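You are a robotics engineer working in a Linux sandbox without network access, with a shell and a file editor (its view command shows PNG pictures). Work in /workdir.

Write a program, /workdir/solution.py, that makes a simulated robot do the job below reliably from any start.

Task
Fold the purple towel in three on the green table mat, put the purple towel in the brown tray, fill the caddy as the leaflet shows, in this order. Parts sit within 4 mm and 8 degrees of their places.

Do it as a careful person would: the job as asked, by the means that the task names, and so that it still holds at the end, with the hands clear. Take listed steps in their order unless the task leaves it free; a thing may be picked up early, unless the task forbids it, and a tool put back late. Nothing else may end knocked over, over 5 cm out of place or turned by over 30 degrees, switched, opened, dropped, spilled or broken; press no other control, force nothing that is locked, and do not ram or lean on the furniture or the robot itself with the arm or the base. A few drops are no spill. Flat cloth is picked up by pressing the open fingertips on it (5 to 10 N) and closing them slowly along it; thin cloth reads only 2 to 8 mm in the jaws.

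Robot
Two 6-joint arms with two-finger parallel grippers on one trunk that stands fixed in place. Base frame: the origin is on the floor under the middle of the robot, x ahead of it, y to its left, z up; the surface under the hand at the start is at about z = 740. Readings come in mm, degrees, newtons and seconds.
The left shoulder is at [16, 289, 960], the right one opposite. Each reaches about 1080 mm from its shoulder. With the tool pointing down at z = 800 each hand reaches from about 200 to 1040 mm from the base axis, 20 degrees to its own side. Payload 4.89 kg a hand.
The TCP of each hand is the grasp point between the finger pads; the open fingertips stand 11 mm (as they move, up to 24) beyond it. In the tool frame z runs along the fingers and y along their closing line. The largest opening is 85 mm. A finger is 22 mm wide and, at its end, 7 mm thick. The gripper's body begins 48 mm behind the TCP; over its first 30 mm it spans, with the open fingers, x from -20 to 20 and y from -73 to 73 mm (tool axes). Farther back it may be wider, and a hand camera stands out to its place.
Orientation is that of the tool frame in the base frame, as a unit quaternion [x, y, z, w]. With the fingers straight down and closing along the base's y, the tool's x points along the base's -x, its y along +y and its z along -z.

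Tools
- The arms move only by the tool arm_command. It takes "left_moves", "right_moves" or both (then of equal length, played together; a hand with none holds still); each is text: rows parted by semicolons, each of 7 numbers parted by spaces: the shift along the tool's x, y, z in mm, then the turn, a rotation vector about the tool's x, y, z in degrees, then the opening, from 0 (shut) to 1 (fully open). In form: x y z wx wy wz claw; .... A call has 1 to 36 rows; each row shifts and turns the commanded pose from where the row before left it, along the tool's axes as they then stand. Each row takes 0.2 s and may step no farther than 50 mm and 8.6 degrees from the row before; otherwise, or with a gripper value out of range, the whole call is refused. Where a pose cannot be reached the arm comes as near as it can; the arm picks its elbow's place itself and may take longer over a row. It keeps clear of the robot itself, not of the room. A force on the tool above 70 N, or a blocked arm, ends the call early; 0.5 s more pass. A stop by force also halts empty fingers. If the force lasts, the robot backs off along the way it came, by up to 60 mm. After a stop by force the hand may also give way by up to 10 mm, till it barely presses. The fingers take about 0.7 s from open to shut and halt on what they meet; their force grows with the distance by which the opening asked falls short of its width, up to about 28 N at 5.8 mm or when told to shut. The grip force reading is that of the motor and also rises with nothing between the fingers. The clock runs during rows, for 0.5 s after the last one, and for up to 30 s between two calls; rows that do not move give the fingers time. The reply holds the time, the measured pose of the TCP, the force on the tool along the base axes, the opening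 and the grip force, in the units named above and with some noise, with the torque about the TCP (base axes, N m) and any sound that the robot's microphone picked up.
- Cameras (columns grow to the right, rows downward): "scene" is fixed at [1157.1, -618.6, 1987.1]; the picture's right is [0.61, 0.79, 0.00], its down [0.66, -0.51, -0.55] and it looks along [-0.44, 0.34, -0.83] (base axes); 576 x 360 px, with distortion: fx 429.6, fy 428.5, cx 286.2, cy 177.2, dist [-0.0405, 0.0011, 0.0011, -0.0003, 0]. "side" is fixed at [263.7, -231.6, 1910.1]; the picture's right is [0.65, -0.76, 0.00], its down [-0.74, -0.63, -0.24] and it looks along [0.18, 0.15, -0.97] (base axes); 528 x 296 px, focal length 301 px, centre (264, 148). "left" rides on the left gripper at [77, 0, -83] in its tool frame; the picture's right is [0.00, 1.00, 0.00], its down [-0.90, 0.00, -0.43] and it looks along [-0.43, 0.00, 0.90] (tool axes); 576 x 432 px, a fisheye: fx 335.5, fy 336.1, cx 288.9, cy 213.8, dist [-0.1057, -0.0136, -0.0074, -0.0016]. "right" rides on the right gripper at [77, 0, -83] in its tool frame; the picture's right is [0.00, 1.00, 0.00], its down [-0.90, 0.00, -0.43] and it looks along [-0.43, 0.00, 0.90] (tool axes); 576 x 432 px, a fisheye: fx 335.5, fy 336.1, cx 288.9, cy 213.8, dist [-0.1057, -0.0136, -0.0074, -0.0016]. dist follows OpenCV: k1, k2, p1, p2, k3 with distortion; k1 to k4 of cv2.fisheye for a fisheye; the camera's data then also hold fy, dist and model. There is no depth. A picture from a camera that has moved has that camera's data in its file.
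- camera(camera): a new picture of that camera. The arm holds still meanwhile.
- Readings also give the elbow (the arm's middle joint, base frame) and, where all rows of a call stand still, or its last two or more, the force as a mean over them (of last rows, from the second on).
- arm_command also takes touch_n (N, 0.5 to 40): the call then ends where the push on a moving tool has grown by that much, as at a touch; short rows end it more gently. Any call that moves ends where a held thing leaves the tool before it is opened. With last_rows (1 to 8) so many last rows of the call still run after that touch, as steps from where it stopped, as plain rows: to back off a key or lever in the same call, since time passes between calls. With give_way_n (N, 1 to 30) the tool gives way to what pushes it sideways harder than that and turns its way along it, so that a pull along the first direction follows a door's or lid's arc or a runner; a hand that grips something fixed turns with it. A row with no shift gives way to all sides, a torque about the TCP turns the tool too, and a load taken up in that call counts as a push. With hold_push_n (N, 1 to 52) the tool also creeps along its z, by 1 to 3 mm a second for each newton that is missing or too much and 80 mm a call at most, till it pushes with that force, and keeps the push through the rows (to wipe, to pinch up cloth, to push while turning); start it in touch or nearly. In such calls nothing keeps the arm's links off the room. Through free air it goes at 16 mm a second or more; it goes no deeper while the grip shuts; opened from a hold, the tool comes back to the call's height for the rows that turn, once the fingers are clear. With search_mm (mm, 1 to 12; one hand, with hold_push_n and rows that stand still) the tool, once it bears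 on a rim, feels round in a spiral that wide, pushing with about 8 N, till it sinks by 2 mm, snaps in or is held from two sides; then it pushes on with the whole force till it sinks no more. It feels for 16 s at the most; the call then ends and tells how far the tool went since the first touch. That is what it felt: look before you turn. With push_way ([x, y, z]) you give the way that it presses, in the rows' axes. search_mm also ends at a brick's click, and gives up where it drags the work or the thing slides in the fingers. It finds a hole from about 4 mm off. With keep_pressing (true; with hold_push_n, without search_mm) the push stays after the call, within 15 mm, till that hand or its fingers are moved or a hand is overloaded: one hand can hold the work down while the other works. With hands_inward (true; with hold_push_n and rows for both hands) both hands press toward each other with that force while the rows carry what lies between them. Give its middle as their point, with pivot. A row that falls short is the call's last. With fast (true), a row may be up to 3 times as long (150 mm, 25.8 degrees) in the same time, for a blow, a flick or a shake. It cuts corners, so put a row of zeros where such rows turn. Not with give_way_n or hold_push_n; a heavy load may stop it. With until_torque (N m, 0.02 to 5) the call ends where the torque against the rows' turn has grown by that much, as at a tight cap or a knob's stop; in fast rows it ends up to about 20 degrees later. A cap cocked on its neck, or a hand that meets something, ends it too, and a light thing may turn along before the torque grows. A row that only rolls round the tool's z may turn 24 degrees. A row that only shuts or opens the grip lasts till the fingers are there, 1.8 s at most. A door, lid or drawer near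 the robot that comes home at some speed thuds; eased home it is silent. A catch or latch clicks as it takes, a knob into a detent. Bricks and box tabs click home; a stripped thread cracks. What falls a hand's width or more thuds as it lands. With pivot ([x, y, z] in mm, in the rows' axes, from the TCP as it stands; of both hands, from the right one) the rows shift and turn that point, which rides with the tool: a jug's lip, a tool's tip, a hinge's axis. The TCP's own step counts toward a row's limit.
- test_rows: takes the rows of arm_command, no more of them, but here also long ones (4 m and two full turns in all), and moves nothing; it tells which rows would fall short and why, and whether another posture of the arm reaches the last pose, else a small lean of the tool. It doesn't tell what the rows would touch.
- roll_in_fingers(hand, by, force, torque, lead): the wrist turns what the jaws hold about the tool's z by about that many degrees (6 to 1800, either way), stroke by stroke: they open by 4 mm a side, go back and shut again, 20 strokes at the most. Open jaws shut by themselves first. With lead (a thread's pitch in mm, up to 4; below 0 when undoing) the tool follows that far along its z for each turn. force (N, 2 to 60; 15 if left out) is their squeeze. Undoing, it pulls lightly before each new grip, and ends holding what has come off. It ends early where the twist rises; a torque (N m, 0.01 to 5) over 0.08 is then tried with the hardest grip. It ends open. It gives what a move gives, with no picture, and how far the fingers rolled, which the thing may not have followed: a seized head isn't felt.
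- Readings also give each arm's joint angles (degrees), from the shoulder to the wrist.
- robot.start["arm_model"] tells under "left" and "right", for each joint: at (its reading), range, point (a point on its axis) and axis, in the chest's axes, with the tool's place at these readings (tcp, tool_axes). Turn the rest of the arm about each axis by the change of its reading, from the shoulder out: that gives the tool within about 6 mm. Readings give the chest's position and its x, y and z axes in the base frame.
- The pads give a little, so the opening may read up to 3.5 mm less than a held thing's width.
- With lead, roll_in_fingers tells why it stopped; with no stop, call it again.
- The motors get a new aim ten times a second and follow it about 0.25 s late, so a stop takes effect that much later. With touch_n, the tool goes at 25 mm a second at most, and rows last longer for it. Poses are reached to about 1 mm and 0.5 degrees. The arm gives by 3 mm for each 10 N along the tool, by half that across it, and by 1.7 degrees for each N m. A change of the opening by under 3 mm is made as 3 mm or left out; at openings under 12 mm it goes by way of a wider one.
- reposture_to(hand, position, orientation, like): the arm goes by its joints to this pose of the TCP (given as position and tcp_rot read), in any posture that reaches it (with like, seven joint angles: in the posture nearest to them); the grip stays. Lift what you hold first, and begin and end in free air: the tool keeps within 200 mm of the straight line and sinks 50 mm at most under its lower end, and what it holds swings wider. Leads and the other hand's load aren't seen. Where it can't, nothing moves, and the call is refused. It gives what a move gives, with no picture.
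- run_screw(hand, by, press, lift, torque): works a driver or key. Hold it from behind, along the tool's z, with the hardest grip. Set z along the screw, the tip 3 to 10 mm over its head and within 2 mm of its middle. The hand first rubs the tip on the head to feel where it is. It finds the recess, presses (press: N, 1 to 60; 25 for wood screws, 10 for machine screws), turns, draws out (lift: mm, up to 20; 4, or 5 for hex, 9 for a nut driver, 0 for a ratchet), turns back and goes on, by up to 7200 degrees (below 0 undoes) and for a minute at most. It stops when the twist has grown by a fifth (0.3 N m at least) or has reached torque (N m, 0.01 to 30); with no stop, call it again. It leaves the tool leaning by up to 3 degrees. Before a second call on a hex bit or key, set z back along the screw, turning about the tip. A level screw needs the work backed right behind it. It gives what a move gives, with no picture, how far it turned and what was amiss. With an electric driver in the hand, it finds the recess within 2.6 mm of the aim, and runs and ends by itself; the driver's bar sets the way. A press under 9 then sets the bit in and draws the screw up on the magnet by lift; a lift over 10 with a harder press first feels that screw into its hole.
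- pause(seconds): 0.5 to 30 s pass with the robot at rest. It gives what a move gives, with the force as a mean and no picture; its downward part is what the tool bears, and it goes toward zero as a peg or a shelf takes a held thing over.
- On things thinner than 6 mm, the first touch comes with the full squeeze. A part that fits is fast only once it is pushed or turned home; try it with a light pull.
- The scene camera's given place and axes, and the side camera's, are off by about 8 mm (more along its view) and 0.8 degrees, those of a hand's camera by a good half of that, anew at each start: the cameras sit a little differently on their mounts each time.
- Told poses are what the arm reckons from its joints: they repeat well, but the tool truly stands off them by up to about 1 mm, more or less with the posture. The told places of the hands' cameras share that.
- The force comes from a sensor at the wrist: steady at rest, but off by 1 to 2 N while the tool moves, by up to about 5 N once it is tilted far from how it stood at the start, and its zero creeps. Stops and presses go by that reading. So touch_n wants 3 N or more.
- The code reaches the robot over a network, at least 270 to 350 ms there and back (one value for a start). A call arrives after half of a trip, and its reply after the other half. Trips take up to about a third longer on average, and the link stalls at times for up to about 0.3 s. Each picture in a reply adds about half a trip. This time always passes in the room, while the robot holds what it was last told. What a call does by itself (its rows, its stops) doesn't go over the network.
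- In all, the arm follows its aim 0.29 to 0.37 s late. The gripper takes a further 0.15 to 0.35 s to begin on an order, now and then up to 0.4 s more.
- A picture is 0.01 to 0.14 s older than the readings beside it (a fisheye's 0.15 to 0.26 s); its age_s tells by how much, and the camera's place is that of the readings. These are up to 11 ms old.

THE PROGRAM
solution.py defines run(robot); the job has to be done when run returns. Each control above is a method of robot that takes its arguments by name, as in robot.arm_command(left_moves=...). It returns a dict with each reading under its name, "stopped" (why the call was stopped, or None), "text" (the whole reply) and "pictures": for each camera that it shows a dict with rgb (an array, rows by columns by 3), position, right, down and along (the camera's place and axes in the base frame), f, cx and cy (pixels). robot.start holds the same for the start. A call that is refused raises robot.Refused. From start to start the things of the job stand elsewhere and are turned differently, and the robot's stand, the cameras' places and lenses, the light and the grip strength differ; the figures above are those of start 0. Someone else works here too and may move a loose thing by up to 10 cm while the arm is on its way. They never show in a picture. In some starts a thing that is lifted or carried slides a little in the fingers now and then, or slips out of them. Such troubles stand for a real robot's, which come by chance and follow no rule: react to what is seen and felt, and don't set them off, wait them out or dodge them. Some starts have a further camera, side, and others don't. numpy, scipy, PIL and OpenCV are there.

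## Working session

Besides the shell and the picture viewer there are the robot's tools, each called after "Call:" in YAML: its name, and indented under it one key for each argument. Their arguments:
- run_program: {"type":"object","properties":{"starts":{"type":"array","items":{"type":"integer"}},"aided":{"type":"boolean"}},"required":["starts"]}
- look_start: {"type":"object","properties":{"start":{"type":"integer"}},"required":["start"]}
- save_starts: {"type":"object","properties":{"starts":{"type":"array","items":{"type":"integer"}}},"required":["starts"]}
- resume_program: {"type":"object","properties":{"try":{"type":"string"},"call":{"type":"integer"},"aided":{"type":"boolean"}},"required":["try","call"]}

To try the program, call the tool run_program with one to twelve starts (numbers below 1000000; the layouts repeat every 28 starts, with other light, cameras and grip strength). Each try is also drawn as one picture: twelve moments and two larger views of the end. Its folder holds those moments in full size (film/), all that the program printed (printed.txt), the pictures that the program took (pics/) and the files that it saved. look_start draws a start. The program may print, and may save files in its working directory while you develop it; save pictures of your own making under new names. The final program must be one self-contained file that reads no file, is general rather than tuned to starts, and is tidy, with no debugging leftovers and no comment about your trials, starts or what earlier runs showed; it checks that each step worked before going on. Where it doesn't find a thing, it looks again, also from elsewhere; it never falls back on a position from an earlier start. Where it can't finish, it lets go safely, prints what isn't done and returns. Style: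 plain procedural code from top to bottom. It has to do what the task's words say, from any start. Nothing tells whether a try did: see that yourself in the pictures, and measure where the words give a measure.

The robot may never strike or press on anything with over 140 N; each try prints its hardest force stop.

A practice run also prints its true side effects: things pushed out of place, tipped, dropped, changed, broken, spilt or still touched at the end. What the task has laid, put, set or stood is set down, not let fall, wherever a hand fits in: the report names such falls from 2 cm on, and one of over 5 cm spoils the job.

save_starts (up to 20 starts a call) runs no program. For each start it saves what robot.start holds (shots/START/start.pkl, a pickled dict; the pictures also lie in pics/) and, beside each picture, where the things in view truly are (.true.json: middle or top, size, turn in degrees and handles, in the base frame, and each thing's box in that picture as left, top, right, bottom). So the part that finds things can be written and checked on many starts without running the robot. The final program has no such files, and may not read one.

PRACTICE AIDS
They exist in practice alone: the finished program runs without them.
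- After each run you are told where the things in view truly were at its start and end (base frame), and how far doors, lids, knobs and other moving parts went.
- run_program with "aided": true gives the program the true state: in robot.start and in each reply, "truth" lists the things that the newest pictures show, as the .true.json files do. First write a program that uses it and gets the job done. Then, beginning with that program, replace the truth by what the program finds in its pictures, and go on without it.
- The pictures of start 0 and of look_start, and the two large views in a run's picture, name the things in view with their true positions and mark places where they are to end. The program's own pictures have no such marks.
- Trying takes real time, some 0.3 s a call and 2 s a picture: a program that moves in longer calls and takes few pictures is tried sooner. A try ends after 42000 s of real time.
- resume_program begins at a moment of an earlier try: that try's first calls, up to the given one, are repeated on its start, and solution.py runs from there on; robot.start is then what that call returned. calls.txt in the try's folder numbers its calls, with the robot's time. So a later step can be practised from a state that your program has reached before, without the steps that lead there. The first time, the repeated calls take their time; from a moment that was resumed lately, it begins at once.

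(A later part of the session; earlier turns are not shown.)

```bash
cd /workdir && ls && ls src dev && wc -l src/*.py && cat src/p0_head.py src/p1_motion.py src/p2_camera.py
```

```text
dev
pics
runs
shots
solution.py
src
start0
dev:
an7.py
build.py
collect.py
e1.py
e2.py
e3.py
e4.py
e5.py
e6.py
e7.py
ed.py
edges.py
flaps.py
hangroom.py
hem.py
homes.py
inhand.py
kin.py
l11.sh
l12.sh
l9.sh
last.sh
lib0.py
ll.sh
lying.py
mont.py
pinch2.py
pinches.py
shot.py
slides.py
soapset.py
summ.py
summ2.py
t_fold.py
t_parts.py
t_towel.py
tb.py
tb2.py
tl.sh
track.py
tt.py
tv1.py
v.py
vl.py
vs.py
x1.py
x10.py
x11.py
x12.py
x2.py
x3.py
x4.py
x5.py
x6.py
x7.py
x8.py
x9.py

src:
dev.py
p0_head.py
p1_motion.py
p2_camera.py
p3_fit.py
p4_models.py
p5_look.py
p6_parts.py
p7_towel.py
p8_run.py
   48 src/dev.py
   86 src/p0_head.py
  233 src/p1_motion.py
   86 src/p2_camera.py
   71 src/p3_fit.py
  159 src/p4_models.py
   85 src/p5_look.py
  380 src/p6_parts.py
  411 src/p7_towel.py
   32 src/p8_run.py
 1591 total
"""Fold the towel in three, lay it in the tray, then fill the soap caddy.

Lengths are in mm and angles in degrees. A pose is a pair (position, rotation matrix) in the base frame.
"""
import itertools

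import cv2
import numpy as np
from scipy.optimize import least_squares
from scipy.spatial import ConvexHull, cKDTree
from scipy.spatial.transform import Rotation

HANDS = ("left", "right")
UP = np.array([0.0, 0.0, 1.0])
TABLE = 740.0
TABLE_END = 600.0  # to the right of the mat's middle; a shelf stands beyond it
CLEAR = TABLE + 135.0  # at this TCP height the empty fingers pass over every part

PARTS = ("drainer", "soap", "green", "blue", "orange")
TITLES = {colour: colour + " bottle" for colour in PARTS[2:]}

state = {}


def require(condition, trouble):
    if not condition:
        raise RuntimeError(trouble)


# ---------------------------------------------------------------- geometry

def unit(v):
    return v / np.linalg.norm(v, axis=-1, keepdims=True).clip(1e-9)


def turn(vector):
    return Rotation.from_rotvec(vector, degrees=True).as_matrix()


def turn_vector(R):
    return Rotation.from_matrix(R).as_rotvec(degrees=True)


def heading(v):
    return np.degrees(np.arctan2(v[1], v[0]))


def angle_between(a, b):
    return np.degrees(np.arccos(np.clip(a @ b, -1, 1)))


def swing(a, b):
    """The shortest turn that takes direction a to direction b, as a rotation vector."""
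    return unit(np.cross(a, b)) * angle_between(a, b)


def at_height(p, z):
    return np.array([p[0], p[1], z])


def down(yaw=0.0, tilt=0.0):
    """Fingers down; a positive tilt swings them away from the camera's side."""
    return turn(yaw * UP) @ turn([0, -tilt, 0]) @ np.diag([-1.0, 1.0, -1.0])


def grid(xs, ys, zs):
    return np.array(list(itertools.product(xs, ys, zs)), float)


def circle(radius, z=0.0, count=36):
    a = np.arange(count) * 2 * np.pi / count
    return np.c_[radius * np.cos(a), radius * np.sin(a), np.full(count, z)]


def placed(pose, points):
    return pose[0] + points @ pose[1].T


def compose(outer, inner):
    return placed(outer, inner[0]), outer[1] @ inner[1]


def inverse(pose):
    return -pose[0] @ pose[1], pose[1].T


# ---------------------------------------------------------------- the arms' shape and reach

UPPER_ARM, FOREARM, WRIST_ASIDE, WRIST, TOOL = 425.0, 392.0, 134.0, 100.0, 242.0
LINK_RADII = np.array([60, 60, 50, 55, 40, 40, 40, 40, 22, 20, 14.0])


def other(hand):
    return HANDS[hand == "left"]


def tip_reach(opening):
    """How far the fingertips stand beyond the TCP."""
    return np.sqrt(57.15 ** 2 - (opening / 2 - 5.5) ** 2) - 33.15


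def gripper_boxes(opening):
    """Boxes (low corner, high corner) round the fingers, knuckles, body and camera, in the tool frame."""
    tip, w = tip_reach(opening), opening / 2
    finger = [((-11, w, tip - 16), (11, w + 8, tip)), ((-11, w, tip - 42), (11, w + 14, tip - 16)),
              ((-19, w, tip - 80), (19, w + 31, tip - 42))]
    mirrored = [((a[0], -b[1], a[2]), (b[0], -a[1], b[2])) for a, b in finger]
    body = [((-20, -45, -80), (20, 45, -48)), ((-20, -70, -115), (20, 70, -66)),
            ((-40, -42, -200), (40, 42, -78)), ((40, -20, -125), (100, 20, -76))]
    return np.array(finger + mirrored + body)


def arm_links(hand, p, R):
    """End points of the arm's links at a tool pose, from the base out; None where it is out of reach."""
    base, side = state["base"][hand], 1 if hand == "right" else -1
    x, y, z = R.T
    joint = p - TOOL * z
    away = np.hypot(*(joint - base)[:2])
    if away < 190:
        return None
    bearing = np.radians(heading(joint - base)) - side * np.arcsin(WRIST_ASIDE / away)
    out = np.array([np.cos(bearing), np.sin(bearing), 0])
    aside = side * np.array([-out[1], out[0], 0])
    axis = side * unit(np.cross(z, aside))
    wrist = joint - WRIST * axis - WRIST_ASIDE * aside
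    span = np.linalg.norm(wrist - base)
    if not 125 < span < UPPER_ARM + FOREARM - 10 or abs(z @ aside) > 0.93 or angle_between(axis, -x) > 166:
        return None
    rise = np.arctan2((wrist - base)[2], (wrist - base) @ out)
    rise += np.arccos((UPPER_ARM ** 2 + span ** 2 - FOREARM ** 2) / (2 * UPPER_ARM * span))
    elbow = base + UPPER_ARM * (out * np.cos(rise) + UP * np.sin(rise))
    return np.array([(base - 200 * UP, base + 20 * UP), (base + 38 * aside, base + 145 * aside),
                     (base + 138 * aside, elbow + 138 * aside), (elbow + 27 * aside, elbow + 147 * aside),
                     (elbow + 7 * aside, wrist + 7 * aside), (wrist - 13 * aside, wrist + 127 * aside),
                     (joint - 110 * axis, joint + 10 * axis), (joint - 20 * z, p - 110 * z),
                     (p - 63 * z - 50 * y, p - 63 * z + 50 * y), (p - 110 * z + 40 * x, p - 88 * z + 80 * x),
                     (p - 45 * y, p + 45 * y)])


def link_gaps(first, second):
    """The gap between every link of one arm and every link of another."""
    along = np.linspace(0, 1, 15)[:, None, None]
    offset = (first[:, 0] + along * (first[:, 1] - first[:, 0]))[:, :, None] - second[:, 0]
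    way = second[:, 1] - second[:, 0]
    share = ((offset * way).sum(-1) / (way * way).sum(-1)).clip(0, 1)
    return np.linalg.norm(offset - share[..., None] * way, axis=-1).min(0) - LINK_RADII[:, None] - LINK_RADII


def arm_room(poses):
    """Spare room of the arms at these poses, to themselves, each other and the furniture; below 0 is too tight."""
    arms = [arm_links(hand, *pose[:2]) for hand, pose in poses.items()]
    if any(links is None for links in arms):
        return -1000.0
    room = [link_gaps(*arms).min() - 28] if len(arms) == 2 else []
    for links in arms:
        gaps = link_gaps(links, links)
        room += [gaps[5:, :2].min() - 38, gaps[6:, 2].min() - 38, gaps[8:, 4].min() - 30,
                 links[5:7, :, 2].min() - TABLE - 135, links[6:, :, 0].min() - 175,
                 (links[2:, :, 1].min(1) - LINK_RADII[2:]).min() - state["table end"]]
    return min(room)


def within_reach(hand, p, R):
    """The pose with the tool's top leant toward the arm's base, as far as it takes to get there."""
    axis = unit(np.cross(UP, state["base"][hand] - p))
    leant = ((p, turn(angle * axis) @ R) for angle in range(0, 45, 3))
    return next((pose for pose in leant if arm_links(hand, *pose) is not None), (p, R))


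# ---------------------------------------------------------------- moving

def measured(hand):
    reply = state["reply"]
    return np.array(reply[hand + "_position"], float), Rotation.from_quat(reply[hand + "_tcp_rot"]).as_matrix()


def width(hand):
    return state["reply"][hand + "_width"]


def aim(hand):
    return state["aim"][hand]


def to(p=None, R=None, opening=None, rows=1):
    """A waypoint; what is left out stays as it is."""
    return p, R, opening, rows


def settle(hands=HANDS):
    """Let the arms come to rest and take up the commanded poses from the readings."""
    state["reply"] = state["robot"].pause(seconds=0.5)
    for hand in hands:
        p, R = measured(hand)
        push = -R[:, 2] @ np.array(state["reply"][hand + "_wrist_force"])
        state["aim"][hand] = (p + 0.3 * push * R[:, 2] * (push > 2), R, aim(hand)[2])


def interpolate(ways, step):
    """Cut the hands' waypoints into rows that are played together."""
    paths = {hand: [aim(hand)] for hand in ways}
    for leg in zip(*ways.values()):
        count, changes = 1, {}
        for hand, (p, R, opening, rows) in zip(ways, leg):
            p0, R0, opening0 = paths[hand][-1]
            changes[hand] = (np.zeros(3) if p is None else p - p0,
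                             np.zeros(3) if R is None else turn_vector(R0.T @ R),
                             0 if opening is None else opening - opening0)
            sizes = np.linalg.norm(changes[hand][0]) / step, np.linalg.norm(changes[hand][1]) / 8.4
            count = max(count, rows, int(np.ceil(max(sizes))))
        for hand, (shift, twist, spread) in changes.items():
            p0, R0, opening0 = paths[hand][-1]
            paths[hand] += [(p0 + s * shift, R0 @ turn(s * twist), opening0 + s * spread)
                            for s in np.arange(1, count + 1) / count]
    return paths


def row_text(path):
    rows = [(*R0.T @ (p - p0), *turn_vector(R0.T @ R), np.clip(opening / 85, 0, 1))
            for (p0, R0, _), (p, R, opening) in zip(path, path[1:])]
    return ";".join(" ".join(f"{value:.4f}" for value in row) for row in rows)


def move(ways, step=48.0, **options):
    """Take the hands through their waypoints. Returns why they stopped early, or None."""
    paths = interpolate(ways, step)
    for first in range(0, len(next(iter(paths.values()))) - 1, 36):
        pieces = {hand: path[first:first + 37] for hand, path in paths.items()}
        reply = state["robot"].arm_command(**{h + "_moves": row_text(piece) for h, piece in pieces.items()}, **options)
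        state["reply"] = reply
        state["aim"].update({hand: piece[-1] for hand, piece in pieces.items()})
        why = "the arm was blocked or fell short" if "out of reach" in reply["text"] else reply["stopped"]
        log_move(pieces, options, why)  #DEV
        astray = any(np.linalg.norm(measured(hand)[0] - aim(hand)[0]) > 7 for hand in ways)
        if why or astray or "hold_push_n" in options:
            settle(ways)
        if why:
            return why
    return None


def route(hand, goal, floor, bulge):
    """Poses from the hand's place to a goal: up, round the arm's base the way the wrist allows, and down."""
    base, ends = state["base"][hand], []
    for p, R in (aim(hand)[:2], goal[:2]):
        lean, bearing = swing(-UP, R[:, 2]), heading(p - base)
        wrist = heading(p - TOOL * R[:, 2] - base) + (15 if hand == "left" else -15)
        yaw = (heading(turn(-lean) @ -R[:, 0]) - wrist + 180) % 360 - 180 + wrist
        ends.append(np.r_[np.hypot(*(p - base)[:2]), bearing, max(p[2], floor), yaw, lean])
    poses = []
    for s in np.linspace(0, 1, 25):
        away, bearing, z, yaw, *lean = ends[0] + s * (ends[1] - ends[0])
        hump = np.sin(np.pi * s)
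        p = base + turn(bearing * UP)[:, 0] * (away + bulge * hump)
        poses.append((at_height(p, z), turn(np.array(lean) * (1 - hump * min(1, abs(bulge) / 120))) @ down(yaw)))
    return poses


def thin_out(routes):
    """As few waypoints along the routes as keep each step within one row."""
    count = 1
    for poses in routes.values():
        pairs = list(zip(poses, poses[1:]))
        far = max(np.linalg.norm(b[0] - a[0]) for a, b in pairs) / 47
        wide = max(np.linalg.norm(turn_vector(a[1].T @ b[1])) for a, b in pairs) / 8.2
        count = max(count, int(np.ceil(max(far, wide) * len(pairs))))
    ways = {hand: [] for hand in routes}
    for hand, poses in routes.items():
        for place in np.arange(count + 1) / count * (len(poses) - 1):
            i = min(int(place), len(poses) - 2)
            (p0, R0), (p1, R1), s = poses[i], poses[i + 1], place - i
            ways[hand].append((p0 + s * (p1 - p0), R0 @ turn(s * turn_vector(R0.T @ R1))))
    return ways


def plan_travel(goals, floor):
    """The most direct routes on which the arms have room all the way, or None."""
    choices = [[route(hand, goal, floor, bulge) for bulge in (0, 50, -50, 110, -110, -180)]
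               for hand, goal in goals.items()]
    for routes in itertools.product(*choices):
        steps = [{**state["aim"], **dict(zip(goals, poses))} for poses in zip(*routes)]
        first, last = min(0, arm_room(steps[0])), max(-15, min(0, arm_room(steps[-1])))
        if all(arm_room(poses) >= min(last, first * (i < 12)) - 3 for i, poses in enumerate(steps)):
            return dict(zip(goals, routes))
    return None


def travel(goals, floor=CLEAR):
    """Bring hands through free air to their goals (pose and opening). Returns why not, or None."""
    planned = plan_travel(goals, floor)
    if planned is None:
        log("NO WAY", {h: (g[0], g[1][:, 2], aim(h)[0]) for h, g in goals.items()})  #DEV
        return "no clear way"
    rises = any(aim(hand)[0][2] < floor - 1 for hand in goals)
    ways = {hand: [to(*poses[0])] * rises + [to(p, R, goals[hand][2]) for p, R in poses[1:]]
            + [to(*goals[hand][:3])] for hand, poses in thin_out(planned).items()}
    return move(ways)


def rest_pose(hand):
    """A pose beside the work, out of the other arm's way."""
    base = state["base"][hand]
    return np.array([base[0] + 380, max(base[1] * 1.1, state["table end"] + 205), TABLE + 260]), down(), 85.0


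def rest_both():
    """Bring both hands to their rest poses, together or in turn. True if they got there."""
    goals = {hand: rest_pose(hand) for hand in HANDS}
    if travel(goals):
        for hand in HANDS + HANDS[:1]:
            travel({hand: goals[hand]})
    return all(np.linalg.norm(aim(hand)[0] - goals[hand][0]) < 20 for hand in HANDS)


def make_way(hand):
    """Send the other hand aside, so that this one has the table to itself."""
    goal = rest_pose(other(hand))
    if np.linalg.norm(aim(other(hand))[0] - goal[0]) > 20 and travel({other(hand): goal}):
        require(rest_both(), "the arms are in each other's way")
# ---------------------------------------------------------------- cameras

def camera_pose(view):
    """The camera's told pose, corrected for its mount by a shift and by a turn about the fingertips."""
    mount, fingertips = state["mount"].get(view["hand"], np.zeros(6)), np.array([0, 29.0, 118.0])
    told = np.c_[view["right"], view["down"], view["along"]]
    axes = told @ turn(mount[3:])
    return view["position"] + told @ (mount[:3] + fingertips) - axes @ fingertips, axes


def project(view, points):
    position, axes = camera_pose(view)
    x, y, z = np.moveaxis((points - position) @ axes, -1, 0)
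    aside, k = np.hypot(x, y).clip(1e-9), view.get("dist", np.zeros(5))
    if view.get("model") == "fisheye":
        a = np.arctan2(aside, z)
        size = a * np.polyval([*k[3::-1], 1], a.clip(0, 1.2) ** 2)
    else:
        a = aside / z.clip(1e-3)
        size = a * np.polyval([k[4], k[1], k[0], 1], a.clip(0, 1.2) ** 2)
    focal = np.array([view["f"], view.get("fy", view["f"])])
    return np.stack([x, y], -1) * (size / aside)[..., None] * focal + (view["cx"], view["cy"])


def read(image, pixels):
    """The image's values between its pixels; not a number outside it."""
    flat = pixels.reshape(-1, 2).astype(np.float32).clip(-9, 9999)
    padded = np.resize(flat, (-(-len(flat) // 500), 500, 2))
    values = cv2.remap(image, padded, None, cv2.INTER_LINEAR, borderValue=(np.nan,) * 4)
    return values.reshape(-1, *image.shape[2:])[:len(flat)].reshape(pixels.shape[:-1] + image.shape[2:])


def sample(view, layer, points):
    return read(view[layer], project(view, points))


def silhouette(view, points):
    mask = np.zeros(view["rgb"].shape[:2], np.uint8)
    pixels = project(view, points).clip(-2000, 2000).round().astype(np.int32)
    return cv2.fillConvexPoly(mask, cv2.convexHull(pixels), 1) > 0


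def ramp(values, none, full):
    return ((values - none) / (full - none)).clip(0, 1)


def with_glare(colour, glare):
    """A colour's layer, spread over the burnt-out patches that are edged with that colour."""
    joined = cv2.morphologyEx(np.maximum(colour, glare), cv2.MORPH_CLOSE, np.ones((3, 3)))
    labels = cv2.connectedComponents((joined > 0.2).astype(np.uint8))[1]
    share = np.bincount(labels.ravel(), colour.ravel()) / np.bincount(labels.ravel()).clip(1)
    edged = np.maximum(ramp(share[labels], 0.015, 0.03), ramp(cv2.blur(colour, (21, 21)), 0.02, 0.08))
    return np.maximum(colour, joined * edged).astype(np.float32)


def colour_layers(rgb):
    """How well each pixel fits each colour. Light and shade change red - blue, but hardly red + blue."""
    logs = np.log(cv2.GaussianBlur(rgb, (0, 0), 0.7) + 8)
    red, blue, level = logs[..., 0] - logs[..., 1], logs[..., 2] - logs[..., 1], logs.max(2)
    magenta, lit = red + blue, ramp(level, 3.3, 3.8)
    pink = (ramp(magenta, 0.08, 0.18) * ramp(blue, 0.12, 0.08) * ramp(red - blue, 0.0, 0.06)
            * ramp(blue + 0.35 * red, -0.03, 0.04) * ramp(level, 3.7, 4.1))
    glare = ramp(logs.min(2), 5.33, 5.43) * ramp(blue, -0.04, -0.02) * ramp(red - blue, -0.04, -0.02)
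    return {"purple": ramp(magenta, 0.13, 0.23) * ramp(blue, 0.06, 0.11) * ramp(red, -0.02, 0.06) * lit,
            "pink": with_glare(pink, glare),
            "brown": ramp(magenta, 0.08, 0.18) * ramp(blue, 0.06, 0.0),
            "blue": ramp(blue - red, 0.15, 0.4) * ramp(red, 0.0, -0.1) * ramp(magenta, -0.3, -0.15) * lit,
            "green": ramp(magenta, -0.3, -0.6) * ramp(red, -0.05, -0.18) * lit,
            "orange": ramp(blue + 0.6 * red, -0.22, -0.42) * ramp(red, 0.08, 0.2) * lit,
            "mat": ramp(magenta, -0.1, -0.18) * ramp(magenta, -0.55, -0.4) * ramp(red, 0.06, 0.0) * ramp(level, 5.57, 5.54),
            "level": level, "bluish": blue - red, "greenish": -magenta, "yellowish": -blue}


def make_view(picture, hand=None, blank=True):
    """A picture with its colour layers, blanked where the lens or the gripper hides the scene."""
    view = dict(picture, hand=hand, rgb=picture["rgb"].astype(np.float32))
    rows, columns = np.indices(view["rgb"].shape[:2])
    hidden = np.zeros(rows.shape, bool)
    if hand and blank:
        for box in [*gripper_boxes(width(hand))[:6], np.array([(-20, -22, -70), (20, 22, -48)])]:
            hidden |= silhouette(view, placed(measured(hand), grid(*(box + [[-1], [1]]).T)))
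        hidden |= np.hypot(columns - view["cx"], rows - view["cy"]) > 0.88 * view["f"]
    layers = colour_layers(view["rgb"])
    for layer in (view["rgb"], *layers.values()):
        layer[hidden] = np.nan
    return {**view, **layers}
```

```bash
cd /workdir && cat src/p7_towel.py src/p8_run.py
```

```text
# ---------------------------------------------------------------- seeing the towel
# The towel is a mask over a grid on the table. Its frame has x away from the robot and y along it to the left.

CELL = 2.0
PLANE = np.dstack(np.meshgrid(np.arange(100, 950, CELL), np.arange(-900, 500, CELL), [TABLE], indexing="ij"))


def square(size):
    return np.ones((int(size / CELL) + 1,) * 2, np.uint8)


def purple_patch(views, height):
    """The largest purple patch at a height over the table, and the points of its rim that are out of sight."""
    purple = np.fmax.reduce([sample(view, "purple", PLANE + height * UP) for view in views])
    mask = cv2.morphologyEx((purple > 0.5).astype(np.uint8), cv2.MORPH_CLOSE, square(8))
    _, labels, stats, _ = cv2.connectedComponentsWithStats(cv2.morphologyEx(mask, cv2.MORPH_OPEN, square(8)))
    patch = (labels == 1 + np.r_[stats[1:, cv2.CC_STAT_AREA], 0].argmax()).astype(np.uint8)
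    return patch, PLANE[(cv2.dilate(patch, square(8)) > patch) & np.isnan(purple)]


def cloth():
    return PLANE[state["towel"] > 0]


def towel_frame():
    """The pose of the smallest rectangle round the towel, and its size along that pose's x and y."""
    centre, _, yaw = cv2.minAreaRect(cloth()[:, :2].astype(np.float32))
    frame = at_height(centre, TABLE), turn(((yaw + 45) % 90 - 45) * UP)
    return frame, np.ptp(placed(inverse(frame), cloth()), axis=0)[:2] + CELL


def see_towel(height=7, target=None):
    """Look down on the towel till all of it has been seen. Returns its frame and size."""
    make_way("right")
    target = towel_frame()[0][0] if target is None else target
    elsewhere, views = iter(grid([430, 680], [-150, -520, 200], [TABLE])), []
    for _ in range(7):
        views += look("right", target, 470, 0, -12)
        patch, unseen = purple_patch(views, height) if views else (np.zeros(1), [])
        if patch.sum() * CELL ** 2 < 15000:
            target = next(elsewhere, target)
        elif len(unseen) > 20:
            target = (unseen.mean(0) + PLANE[patch > 0].mean(0)) / 2
        else:
            state["towel"] = patch
            log_towel()  #DEV
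            return towel_frame()
    require(False, "the towel was not found")


def towel_unmoved(hand, height):
    """Whether the cloth round a hand lies as it was last seen."""
    purple = sample(picture(hand), "purple", PLANE + height * UP)
    inside, near = cv2.erode(state["towel"], square(28)) > 0, cv2.dilate(state["towel"], square(28)) > 0
    changed = ((purple < 0.3) & inside) | ((purple > 0.7) & ~near)
    area = (np.linalg.norm((PLANE[changed] - aim(hand)[0])[:, :2], axis=1) < 115).sum() * CELL ** 2
    log("   changed area", area)  #DEV
    return area < 1300


def corner_holds(frame, side):
    """Where the left and right hand pinch the near and far corner of one end (1 left, -1 right), as rows x, y."""
    x, y, _ = placed(inverse(frame), cloth()).T
    holds = []
    for outward in (-1, 1):
        corner = (1.3 * outward * x + side * y).argmax()
        across = outward * (np.max(outward * x[abs(y - y[corner] + 20 * side) < 10]) - 22)
        holds.append((across, side * (np.max(side * y[abs(x - across) < 4]) - PINCH_INSET)))
    return np.array(holds).T


# ---------------------------------------------------------------- folding

PINCH_OPENING, PINCH_HEIGHT = 32.0, 29.0
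PINCH_INSET = 17.0  # from the hem; a broader strip beyond the pinch would stay turned back


def pair(frame, xs, ys, z, lean=0.0):
    """Poses of both hands over the towel; a positive lean tips their tops to the right."""
    return {hand: compose(frame, (np.array([x, y, z]), turn([lean, 0, 0]) @ down()))
            for hand, x, y in zip(HANDS, xs, np.broadcast_to(ys, 2))}


def together(*pairs, opening=None, rows=1):
    return {hand: [to(*within_reach(hand, *poses[hand]), opening, rows) for poses in pairs] for hand in HANDS}


def both(*waypoints):
    return dict.fromkeys(HANDS, waypoints)


def hands_over(frame, xs, ys):
    above = {hand: (*pose, PINCH_OPENING) for hand, pose in pair(frame, xs, ys, CLEAR - TABLE).items()}
    if travel(above):
        require(rest_both() and not travel(above), "the hands do not get to the towel")


def hold_seen_closely(hand, frame, x, y, side):
    """The y of a corner's hold, corrected by where the hand above it sees the hem."""
    outward = np.arange(2, 30, 0.5)
    purple = sample(picture(hand), "purple", placed(frame, grid(x + np.arange(-10, 11, 4), y + side * outward, [5])))
    profile = purple.reshape(-1, len(outward)).mean(0)
    log("   hem", hand, outward[(profile < 0.5).argmax()], profile[[0, -1]])  #DEV
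    return y + side * (outward[(profile < 0.5).argmax()] - PINCH_INSET) if profile[0] > 0.5 > profile[-1] else y


def touch_cloth(frame, xs, ys):
    """Bring both hands' fingertips down to the cloth. True if it still lies there as it was seen."""
    if move(together(pair(frame, xs, ys, PINCH_HEIGHT + 25), pair(frame, xs, ys, PINCH_HEIGHT + 22)), 20):
        return False
    stopped = move(together(pair(frame, xs, ys, PINCH_HEIGHT + 1)), 5, touch_n=4)
    return "blocked" not in (stopped or "") and towel_unmoved("right", 5)


def raise_hands(opening=None):
    move({hand: [to(p + 3 * UP, opening=opening, rows=3), to(rows=2), to(*within_reach(hand, at_height(p, CLEAR), R))]
          for hand, (p, R, _) in state["aim"].items()}, 30)
    state["held"] = dict.fromkeys(HANDS)


def clear_of_things(poses, left_out=()):
    return all(hand_gap(pose, PINCH_OPENING, bodies("board", *left_out)) > 6 for pose in poses.values())


def has_room(frame, xs, ys, left_out=()):
    """Whether both hands can come down on the towel here."""
    low, high = pair(frame, xs, ys, PINCH_HEIGHT), pair(frame, xs, ys, CLEAR - TABLE)
    return min(arm_room(low), arm_room(high)) > 0 and clear_of_things(low, left_out)


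def way_in(frame, xs, ys, side, left_out=()):
    """How far in from an end of the towel the hands first have room."""
    way = next((s for s in range(0, 250, 5) if has_room(frame, xs, ys - side * s, left_out)), None)
    require(way is not None, "the hands have no room over the towel")
    return way


def slide_towel(side, distance):
    """Press on the towel as near to one end as the hands can go, and slide it toward that end."""
    for _ in range(3):
        frame = towel_frame()[0]
        xs, ys = corner_holds(frame, side)
        free = [y for y in np.min(side * ys) - 25 + np.arange(distance, -250, -5) if has_room(frame, xs, side * y)]
        require(free, "the hands have no room over the towel")
        first = max(free[0] - distance, free[-1])
        log("SLIDE", side, distance, first, free[0])  #DEV
        hands_over(frame, xs, side * first)
        pressed = touch_cloth(frame, xs, side * first)
        if pressed:
            way = side * (free[0] - first) * state["mat"][1][:, 1]
            move({hand: [to(rows=6), to(aim(hand)[0] + way)] for hand in HANDS}, 6, hold_push_n=5)
        raise_hands()
        see_towel()
        if pressed:
            return


def pinch_end(side):
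    """Pinch up both corners of one end of the towel. Returns its frame and the holds."""
    for attempt in range(8):
        frame = towel_frame()[0]
        xs, ys = corner_holds(frame, side)
        lacking = way_in(frame, xs, ys, side)
        log("PINCH", side, xs, ys, lacking)  #DEV
        if lacking:
            slide_towel(-side, lacking + 18)
            continue
        hands_over(frame, xs, ys)
        ys = np.array([hold_seen_closely(hand, frame, x, y, side) for hand, x, y in zip(HANDS, xs, ys)])
        if touch_cloth(frame, xs, ys):
            force = 7 + attempt / 2
            if move(both(to(rows=5), to(opening=0, rows=8), to(rows=2)), hold_push_n=force):
                move(both(to(rows=4)), hold_push_n=force)
            if all(2.2 < width(hand) < 16 for hand in HANDS):
                state["held"] = dict.fromkeys(HANDS, "towel")
                return frame, xs, ys
        raise_hands(PINCH_OPENING)
        see_towel()
    require(False, "the towel's corners could not be pinched up")


def lay_down(frame, xs, ys):
    """Bring a held end down to the mat, spread the pinches and let go."""
    move(together(pair(frame, xs, ys, PINCH_HEIGHT + 25), pair(frame, xs, ys, PINCH_HEIGHT + 4)), 25)
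    move(together(pair(frame, xs, ys, PINCH_HEIGHT + 1), opening=45, rows=8), 25)
    raise_hands()


def lay_over(frame, xs, ys, lean):
    """Let go of an end that has been brought over, and stroke its hem flat with the open fingers."""
    onward, z = -np.sign(lean), PINCH_HEIGHT + 17
    move(both(to(opening=25, rows=3), to(rows=2)))
    ends = [pair(frame, xs, ys + stroke * onward, z) for stroke in (60, 45, 30, 15)]
    end = next((poses for poses in ends if clear_of_things(poses)), ends[-1])
    move(together(pair(frame, xs, ys + 10 * onward, z - 2, 0.75 * lean), end, rows=3), 30)
    raise_hands()


def carry_over(side, third):
    """Fold one end over the middle third in an arc; if a corner slips on the way, take the other one back."""
    frame, xs, ys = pinch_end(side)
    landing = ys.max() - 2 * third + 83 if side > 0 else corner_holds(frame, 1)[1] - 8
    lean = side * next((a for a in (30, 25, 20, 15) if arm_room(pair(frame, xs, landing - 20 * side, 40, side * a)) > 0), 10)
    radius = (landing - ys) / 2
    arc = [pair(frame, xs, ys + radius * (1 - np.cos(np.pi * s)),
                PINCH_HEIGHT + 10 * s + 0.7 * abs(radius.mean()) * np.sin(np.pi * s), lean * s) for s in np.arange(1, 16) / 15]
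    log("ARC", side, lean, radius)  #DEV
    move(together(*arc), 30)
    come = np.argmin([np.linalg.norm(poses["right"][0] - aim("right")[0]) for poses in arc])
    if come >= len(arc) - 2:
        move(together(arc[-1]), 30)
        lay_over(frame, xs, landing, lean)
    else:
        move(together(*arc[come::-1]), 25)
        lay_down(frame, xs, ys)


def roomy(frame, xs, y, z):
    """Poses of both hands over the towel, leant or shifted along it as far as the arms need."""
    changes = sorted(itertools.product(range(-40, 41, 5), range(-150, 151, 15)), key=lambda c: abs(c[0]) + abs(c[1]))
    options = (pair(frame, xs, y + shift, z, lean) for lean, shift in changes)
    return next((poses for poses in options if arm_room(poses) > 3), pair(frame, xs, y, z))


def hang_out(side, length):
    """Lift the towel by one end, so that a spoilt fold falls open, and lay it out again in the middle of the mat."""
    frame, xs, ys = pinch_end(side)
    mat, level, end = state["mat"], np.array([-0.5, 0.5]) * np.hypot(np.ptp(xs), np.ptp(ys)), length / 2 - 10
    steps = [(0, length + 25), (-end, length + 25), (-end, length), *np.linspace((70 - end, length - 60), (end, 67), 5)]
    top, *laying = (roomy(mat, level, side * y, z) for y, z in steps)
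    log("HANG", side, length)  #DEV
    if move(together(roomy(frame, xs, ys - 20 * side, 80), top), 20):
        return lay_down(frame, xs, ys)
    if move(together(*laying, rows=4), 20):
        move(together(laying[-1]), 20)
    return lay_down(mat, level, side * end) if has_room(mat, level, side * end) else raise_hands(45)


def squareness(side):
    """How far apart the holds at one end are, less what they lie askew."""
    xs, ys = corner_holds(towel_frame()[0], side)
    return np.ptp(xs) - 0.7 * np.ptp(ys)


def lies_square(shortest, longest):
    """Whether the towel was last seen as a full rectangle of such a length."""
    size = towel_frame()[1]
    log("SQUARE?", shortest, longest, size, len(cloth()) * CELL ** 2 / size.prod())  #DEV
    return shortest < size[1] < longest and size.prod() - len(cloth()) * CELL ** 2 < 17 * size.sum()


def fold_in_three(depth, third):
    """Fold in the left end, then the right one. Whenever the towel lies badly, hang it out by its better end."""
    thirds, used = 3, {1: 0, -1: 0}
    for _ in range(18):
        length = towel_frame()[1][1]
        thirds = 3 if length > 2.4 * third else thirds
        side = 1 if thirds == 3 else -1
        log("STATE", thirds, length, squareness(1), squareness(-1), depth - 74)  #DEV
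        if squareness(side) > depth - 74 and length > thirds * third - 60:
            carry_over(side, third)
            see_towel()
            if thirds == 2 and lies_square(third - 35, third + 38):
                return
            if thirds == 3 and lies_square(2 * third - 65, 2 * third + 28):
                thirds, used = 2, {1: 0, -1: 0}
        else:
            end = max((1, -1), key=lambda s: squareness(s) - 20 * used[s] - 30 * (s == side))
            used[end] += 1
            thirds = 3 if end < 0 else thirds
            hang_out(end, 3 * third if thirds == 3 else 2 * third + 25)
            see_towel()
    require(False, "the towel would not lie folded")


def uncover_towel():
    """Take the parts off the towel and out of the hands' way. If one is missing, look under the towel's end."""
    frame, (depth, length) = towel_frame()
    xs, end = np.array([-1, 1]) * (depth / 2 - 22), length / 2 - PINCH_INSET
    lacking = way_in(frame, xs, end, 1, PARTS)
    inward = lacking + 18 * (lacking > 0)
    spread = placed(frame, grid(np.arange(-depth / 2, depth / 2, 5), np.arange(-length / 2, length / 2, 5), [5]))
    hands = [gripper_points(pose, PINCH_OPENING) for pose in pair(frame, xs, end - inward, PINCH_HEIGHT).values()]
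    clear(np.vstack([spread, *hands]))
    missing = [name for name in PARTS if name not in state["things"]]
    if missing:
        see_towel()
        slide_towel(-1, 100)
        for name in missing:
            search(name, placed(frame, np.array([0, end, 0])))
        clear(np.vstack([spread, *hands]))
        see_towel()
        slide_towel(1, max(95 - inward, 20))


def fold_towel():
    views = [make_view(picture, name if name in HANDS else None) for name, picture in state["reply"]["pictures"].items()]
    glimpsed = PLANE[purple_patch(views, 5)[0] > 0]
    centre = glimpsed.mean(0) if len(glimpsed) else PLANE.mean((0, 1))
    state["table end"] = centre[1] - TABLE_END
    mat, (depth, length) = see_towel(5, centre)
    state["mat"], state["table end"] = mat, mat[0][1] - TABLE_END
    find_tray(placed(mat, np.array([0, -length / 2 - 150, 0])))
    survey(placed(mat, np.array([-20, length / 2 + 115, 0])))
    uncover_towel()
    see_towel()
    fold_in_three(depth, length / 3)


# ---------------------------------------------------------------- the towel into the tray

def find_tray(centre):
    make_way("right")
    views = look("right", centre, 480, 0, -12)
    if not (views and note("tray", detect(views, "tray", centre, (150, 170)))):
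        search("tray", centre)
    p, R = state["things"]["tray"]
    return at_height(p, TABLE), turn(((heading(R[:, 0]) + 90) % 180 - 90) * UP)


def along(frame, end, steps):
    """Poses of the right hand from steps (x, height, tilt) on a frame's x axis, mirrored for the near end (-1).

    The tool tilts less, or leans to the left, where the arm needs it.
    """
    changes = sorted(itertools.product(range(-60, 31, 3), range(0, 31, 3)), key=lambda c: abs(c[0]) + 2 * c[1])
    poses = []
    for x, z, tilt in steps:
        options = (compose(frame, (np.array([end * x, 0, z]), turn([-lean, 0, 0]) @ down(0, end * (tilt + change))))
                   for change, lean in changes)
        poses.append(next((pose for pose in options if arm_room({"right": pose}) > 3), None))
    return poses


def through(poses):
    require(all(poses), "the arm has no room to move the folded towel")
    return {"right": [to(*pose) for pose in poses]}


PACKET_OPENING = 75.0
LIFTING = ((95, 110, 25), (15, 240, 55), (15, 325, 60))
LAYING = ((-130, 325, 60), (-130, 275, 60), (-95, 235, 55), (42, 100, 20), (87, 73, 10))


def pinch_packet(end, force):
    """Take the folded towel by all its layers, at the middle of one end. Returns a frame behind that hold, or None."""
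    frame = towel_frame()[0]
    x, y, _ = placed(inverse(frame), cloth()).T
    hold = np.percentile(end * x, 98) - 30
    frame = placed(frame, np.array([end * (hold - 117), np.median(y[abs(end * x - hold) < 10]), 0])), frame[1]
    above, near, touching = along(frame, end, [(117, z, 0) for z in (CLEAR - TABLE, 75, 24)])
    require(above and not travel({"right": (*above, PACKET_OPENING)}), "the hand does not get to the folded towel")
    move(through([near]), 20)
    move(through([touching]), 5, touch_n=5)
    if towel_unmoved("right", 15):
        move({"right": [to(rows=4), to(opening=0, rows=14), to(rows=2)]}, hold_push_n=force)
        if width("right") > 9.5:
            state["held"]["right"] = "towel"
            return frame
    return None


def let_packet_go():
    """Open the fingers along the cloth, which spreads what they had gathered, and raise them."""
    (p, R, _), gathered = aim("right"), max(width("right"), 11)
    spreading = [to(p + (tip_reach(gathered) - tip_reach(w)) * R[:, 2], opening=w) for w in np.linspace(gathered, 85, 12)]
    move({"right": spreading + [to(rows=2), to(at_height(p, max(CLEAR, p[2])))]}, 30)
    state["held"]["right"] = None


def smooth_packet(tray, end):
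    """Stroke the end that was gathered in the fingers outward, to the breadth of the rest."""
    x, y, _ = placed(inverse(tray), cloth()).T
    line = np.percentile(end * x, 98) - 30
    gathered = y[abs(end * x - line) < 10]
    stroke = np.clip((np.ptp(y[end * x < np.median(end * x)]) - np.ptp(gathered)) / 2 + 6, 10, 36)
    log("SMOOTH", np.ptp(gathered), stroke)  #DEV
    for side in (1, -1):
        first = np.max(side * gathered) - 16
        frame = placed(tray, np.array([0, side * first, 0])), tray[1]
        above, near, touching = poses = along(frame, end, [(line, z, 0) for z in (110, 80, 35)])
        if all(poses) and line < 155 and first + stroke < 90 and not travel({"right": (*above, 12.0)}, above[0][2]):
            move(through([near]), 20)
            move(through([touching]), 5, touch_n=4)
            move({"right": [to(rows=4), to(aim("right")[0] + side * stroke * tray[1][:, 1])]}, 5, hold_push_n=5)
            move({"right": [to(at_height(aim("right")[0], above[0][2]))]}, 30)


def towel_to_tray():
    for attempt in range(5):
        tray = find_tray(middle("tray"))
        end = 1 if np.hypot(*(tray[0] - state["base"]["right"])[:2]) > 535 else -1
        see_towel(15)
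        frame = pinch_packet(end, 8 + attempt)
        laying = along(tray, end, LAYING)
        log("CARRY", end, frame and frame[0], laying[0][1][:, 2])  #DEV
        if frame:
            move(through(along(frame, end, LIFTING) + laying[:1] * 8), 30)
        if frame and width("right") > 5:
            picture("right"); log_towel(False); log("HANGS", placed(inverse(tray), np.array(TRUTH["purple towel"]["own_corners"])).astype(int).tolist() if TRUTH else "")  #DEV
            move(through(laying), 20)
            move(through(along(tray, end, [(117, 45, 0)])), 7)
            move({"right": [to(rows=3)]}, hold_push_n=7)
        let_packet_go()
        see_towel(20, at_height(aim("right")[0] - 100 * end * tray[1][:, 0], TABLE))
        log("IN TRAY", compose(inverse(tray), towel_frame()[0])[0], placed(inverse(tray), cloth()).min(0), placed(inverse(tray), cloth()).max(0))  #DEV
        if (abs(placed(inverse(tray), cloth())[:, :2]) < (190, 120)).all(1).mean() > 0.9:
            smooth_packet(tray, end)
            see_towel(20); log("SHAPE")  #DEV
            return
    require(False, "the towel does not lie in the tray")
# ---------------------------------------------------------------- the job

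def begin(robot):
    start = robot.start
    start = dev_start(robot)  #DEV
    chest, axes = np.array(start["chest position"]), np.array(start["chest axes"])
    state.clear()
    state.update(robot=robot, reply=start, things={}, home=set(), failed={name: [] for name in PARTS})
    state["base"] = {hand: chest + np.array(start["arm_model"][hand]["point"][0]) @ axes for hand in HANDS}
    state["aim"] = {hand: (*measured(hand), min(width(hand), 85.0)) for hand in HANDS}
    state["table end"] = -np.inf
    state["held"] = dict.fromkeys(HANDS)
    state["mount"] = {hand: np.zeros(6) for hand in HANDS}
    state["mount proof"] = dict.fromkeys(HANDS, 0.5)


def run(robot):
    begin(robot)
    steps = {"fold the towel": fold_towel, "put it in the tray": towel_to_tray, "fill the caddy": fill_caddy}
    try:
        for title in list(steps):
            steps[title]()
            del steps[title]
        print("Done: the towel lies folded in the tray and the caddy is filled.")
    except (RuntimeError, robot.Refused) as trouble:
        print(f"Stopped because {trouble}. Not done: {', '.join(steps)}.")
        log("STOPPED", trouble)  #DEV
        for hand in HANDS:
            if state["held"][hand]:
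                let_go(hand)
    rest_both()
    final_report()  #DEV
```

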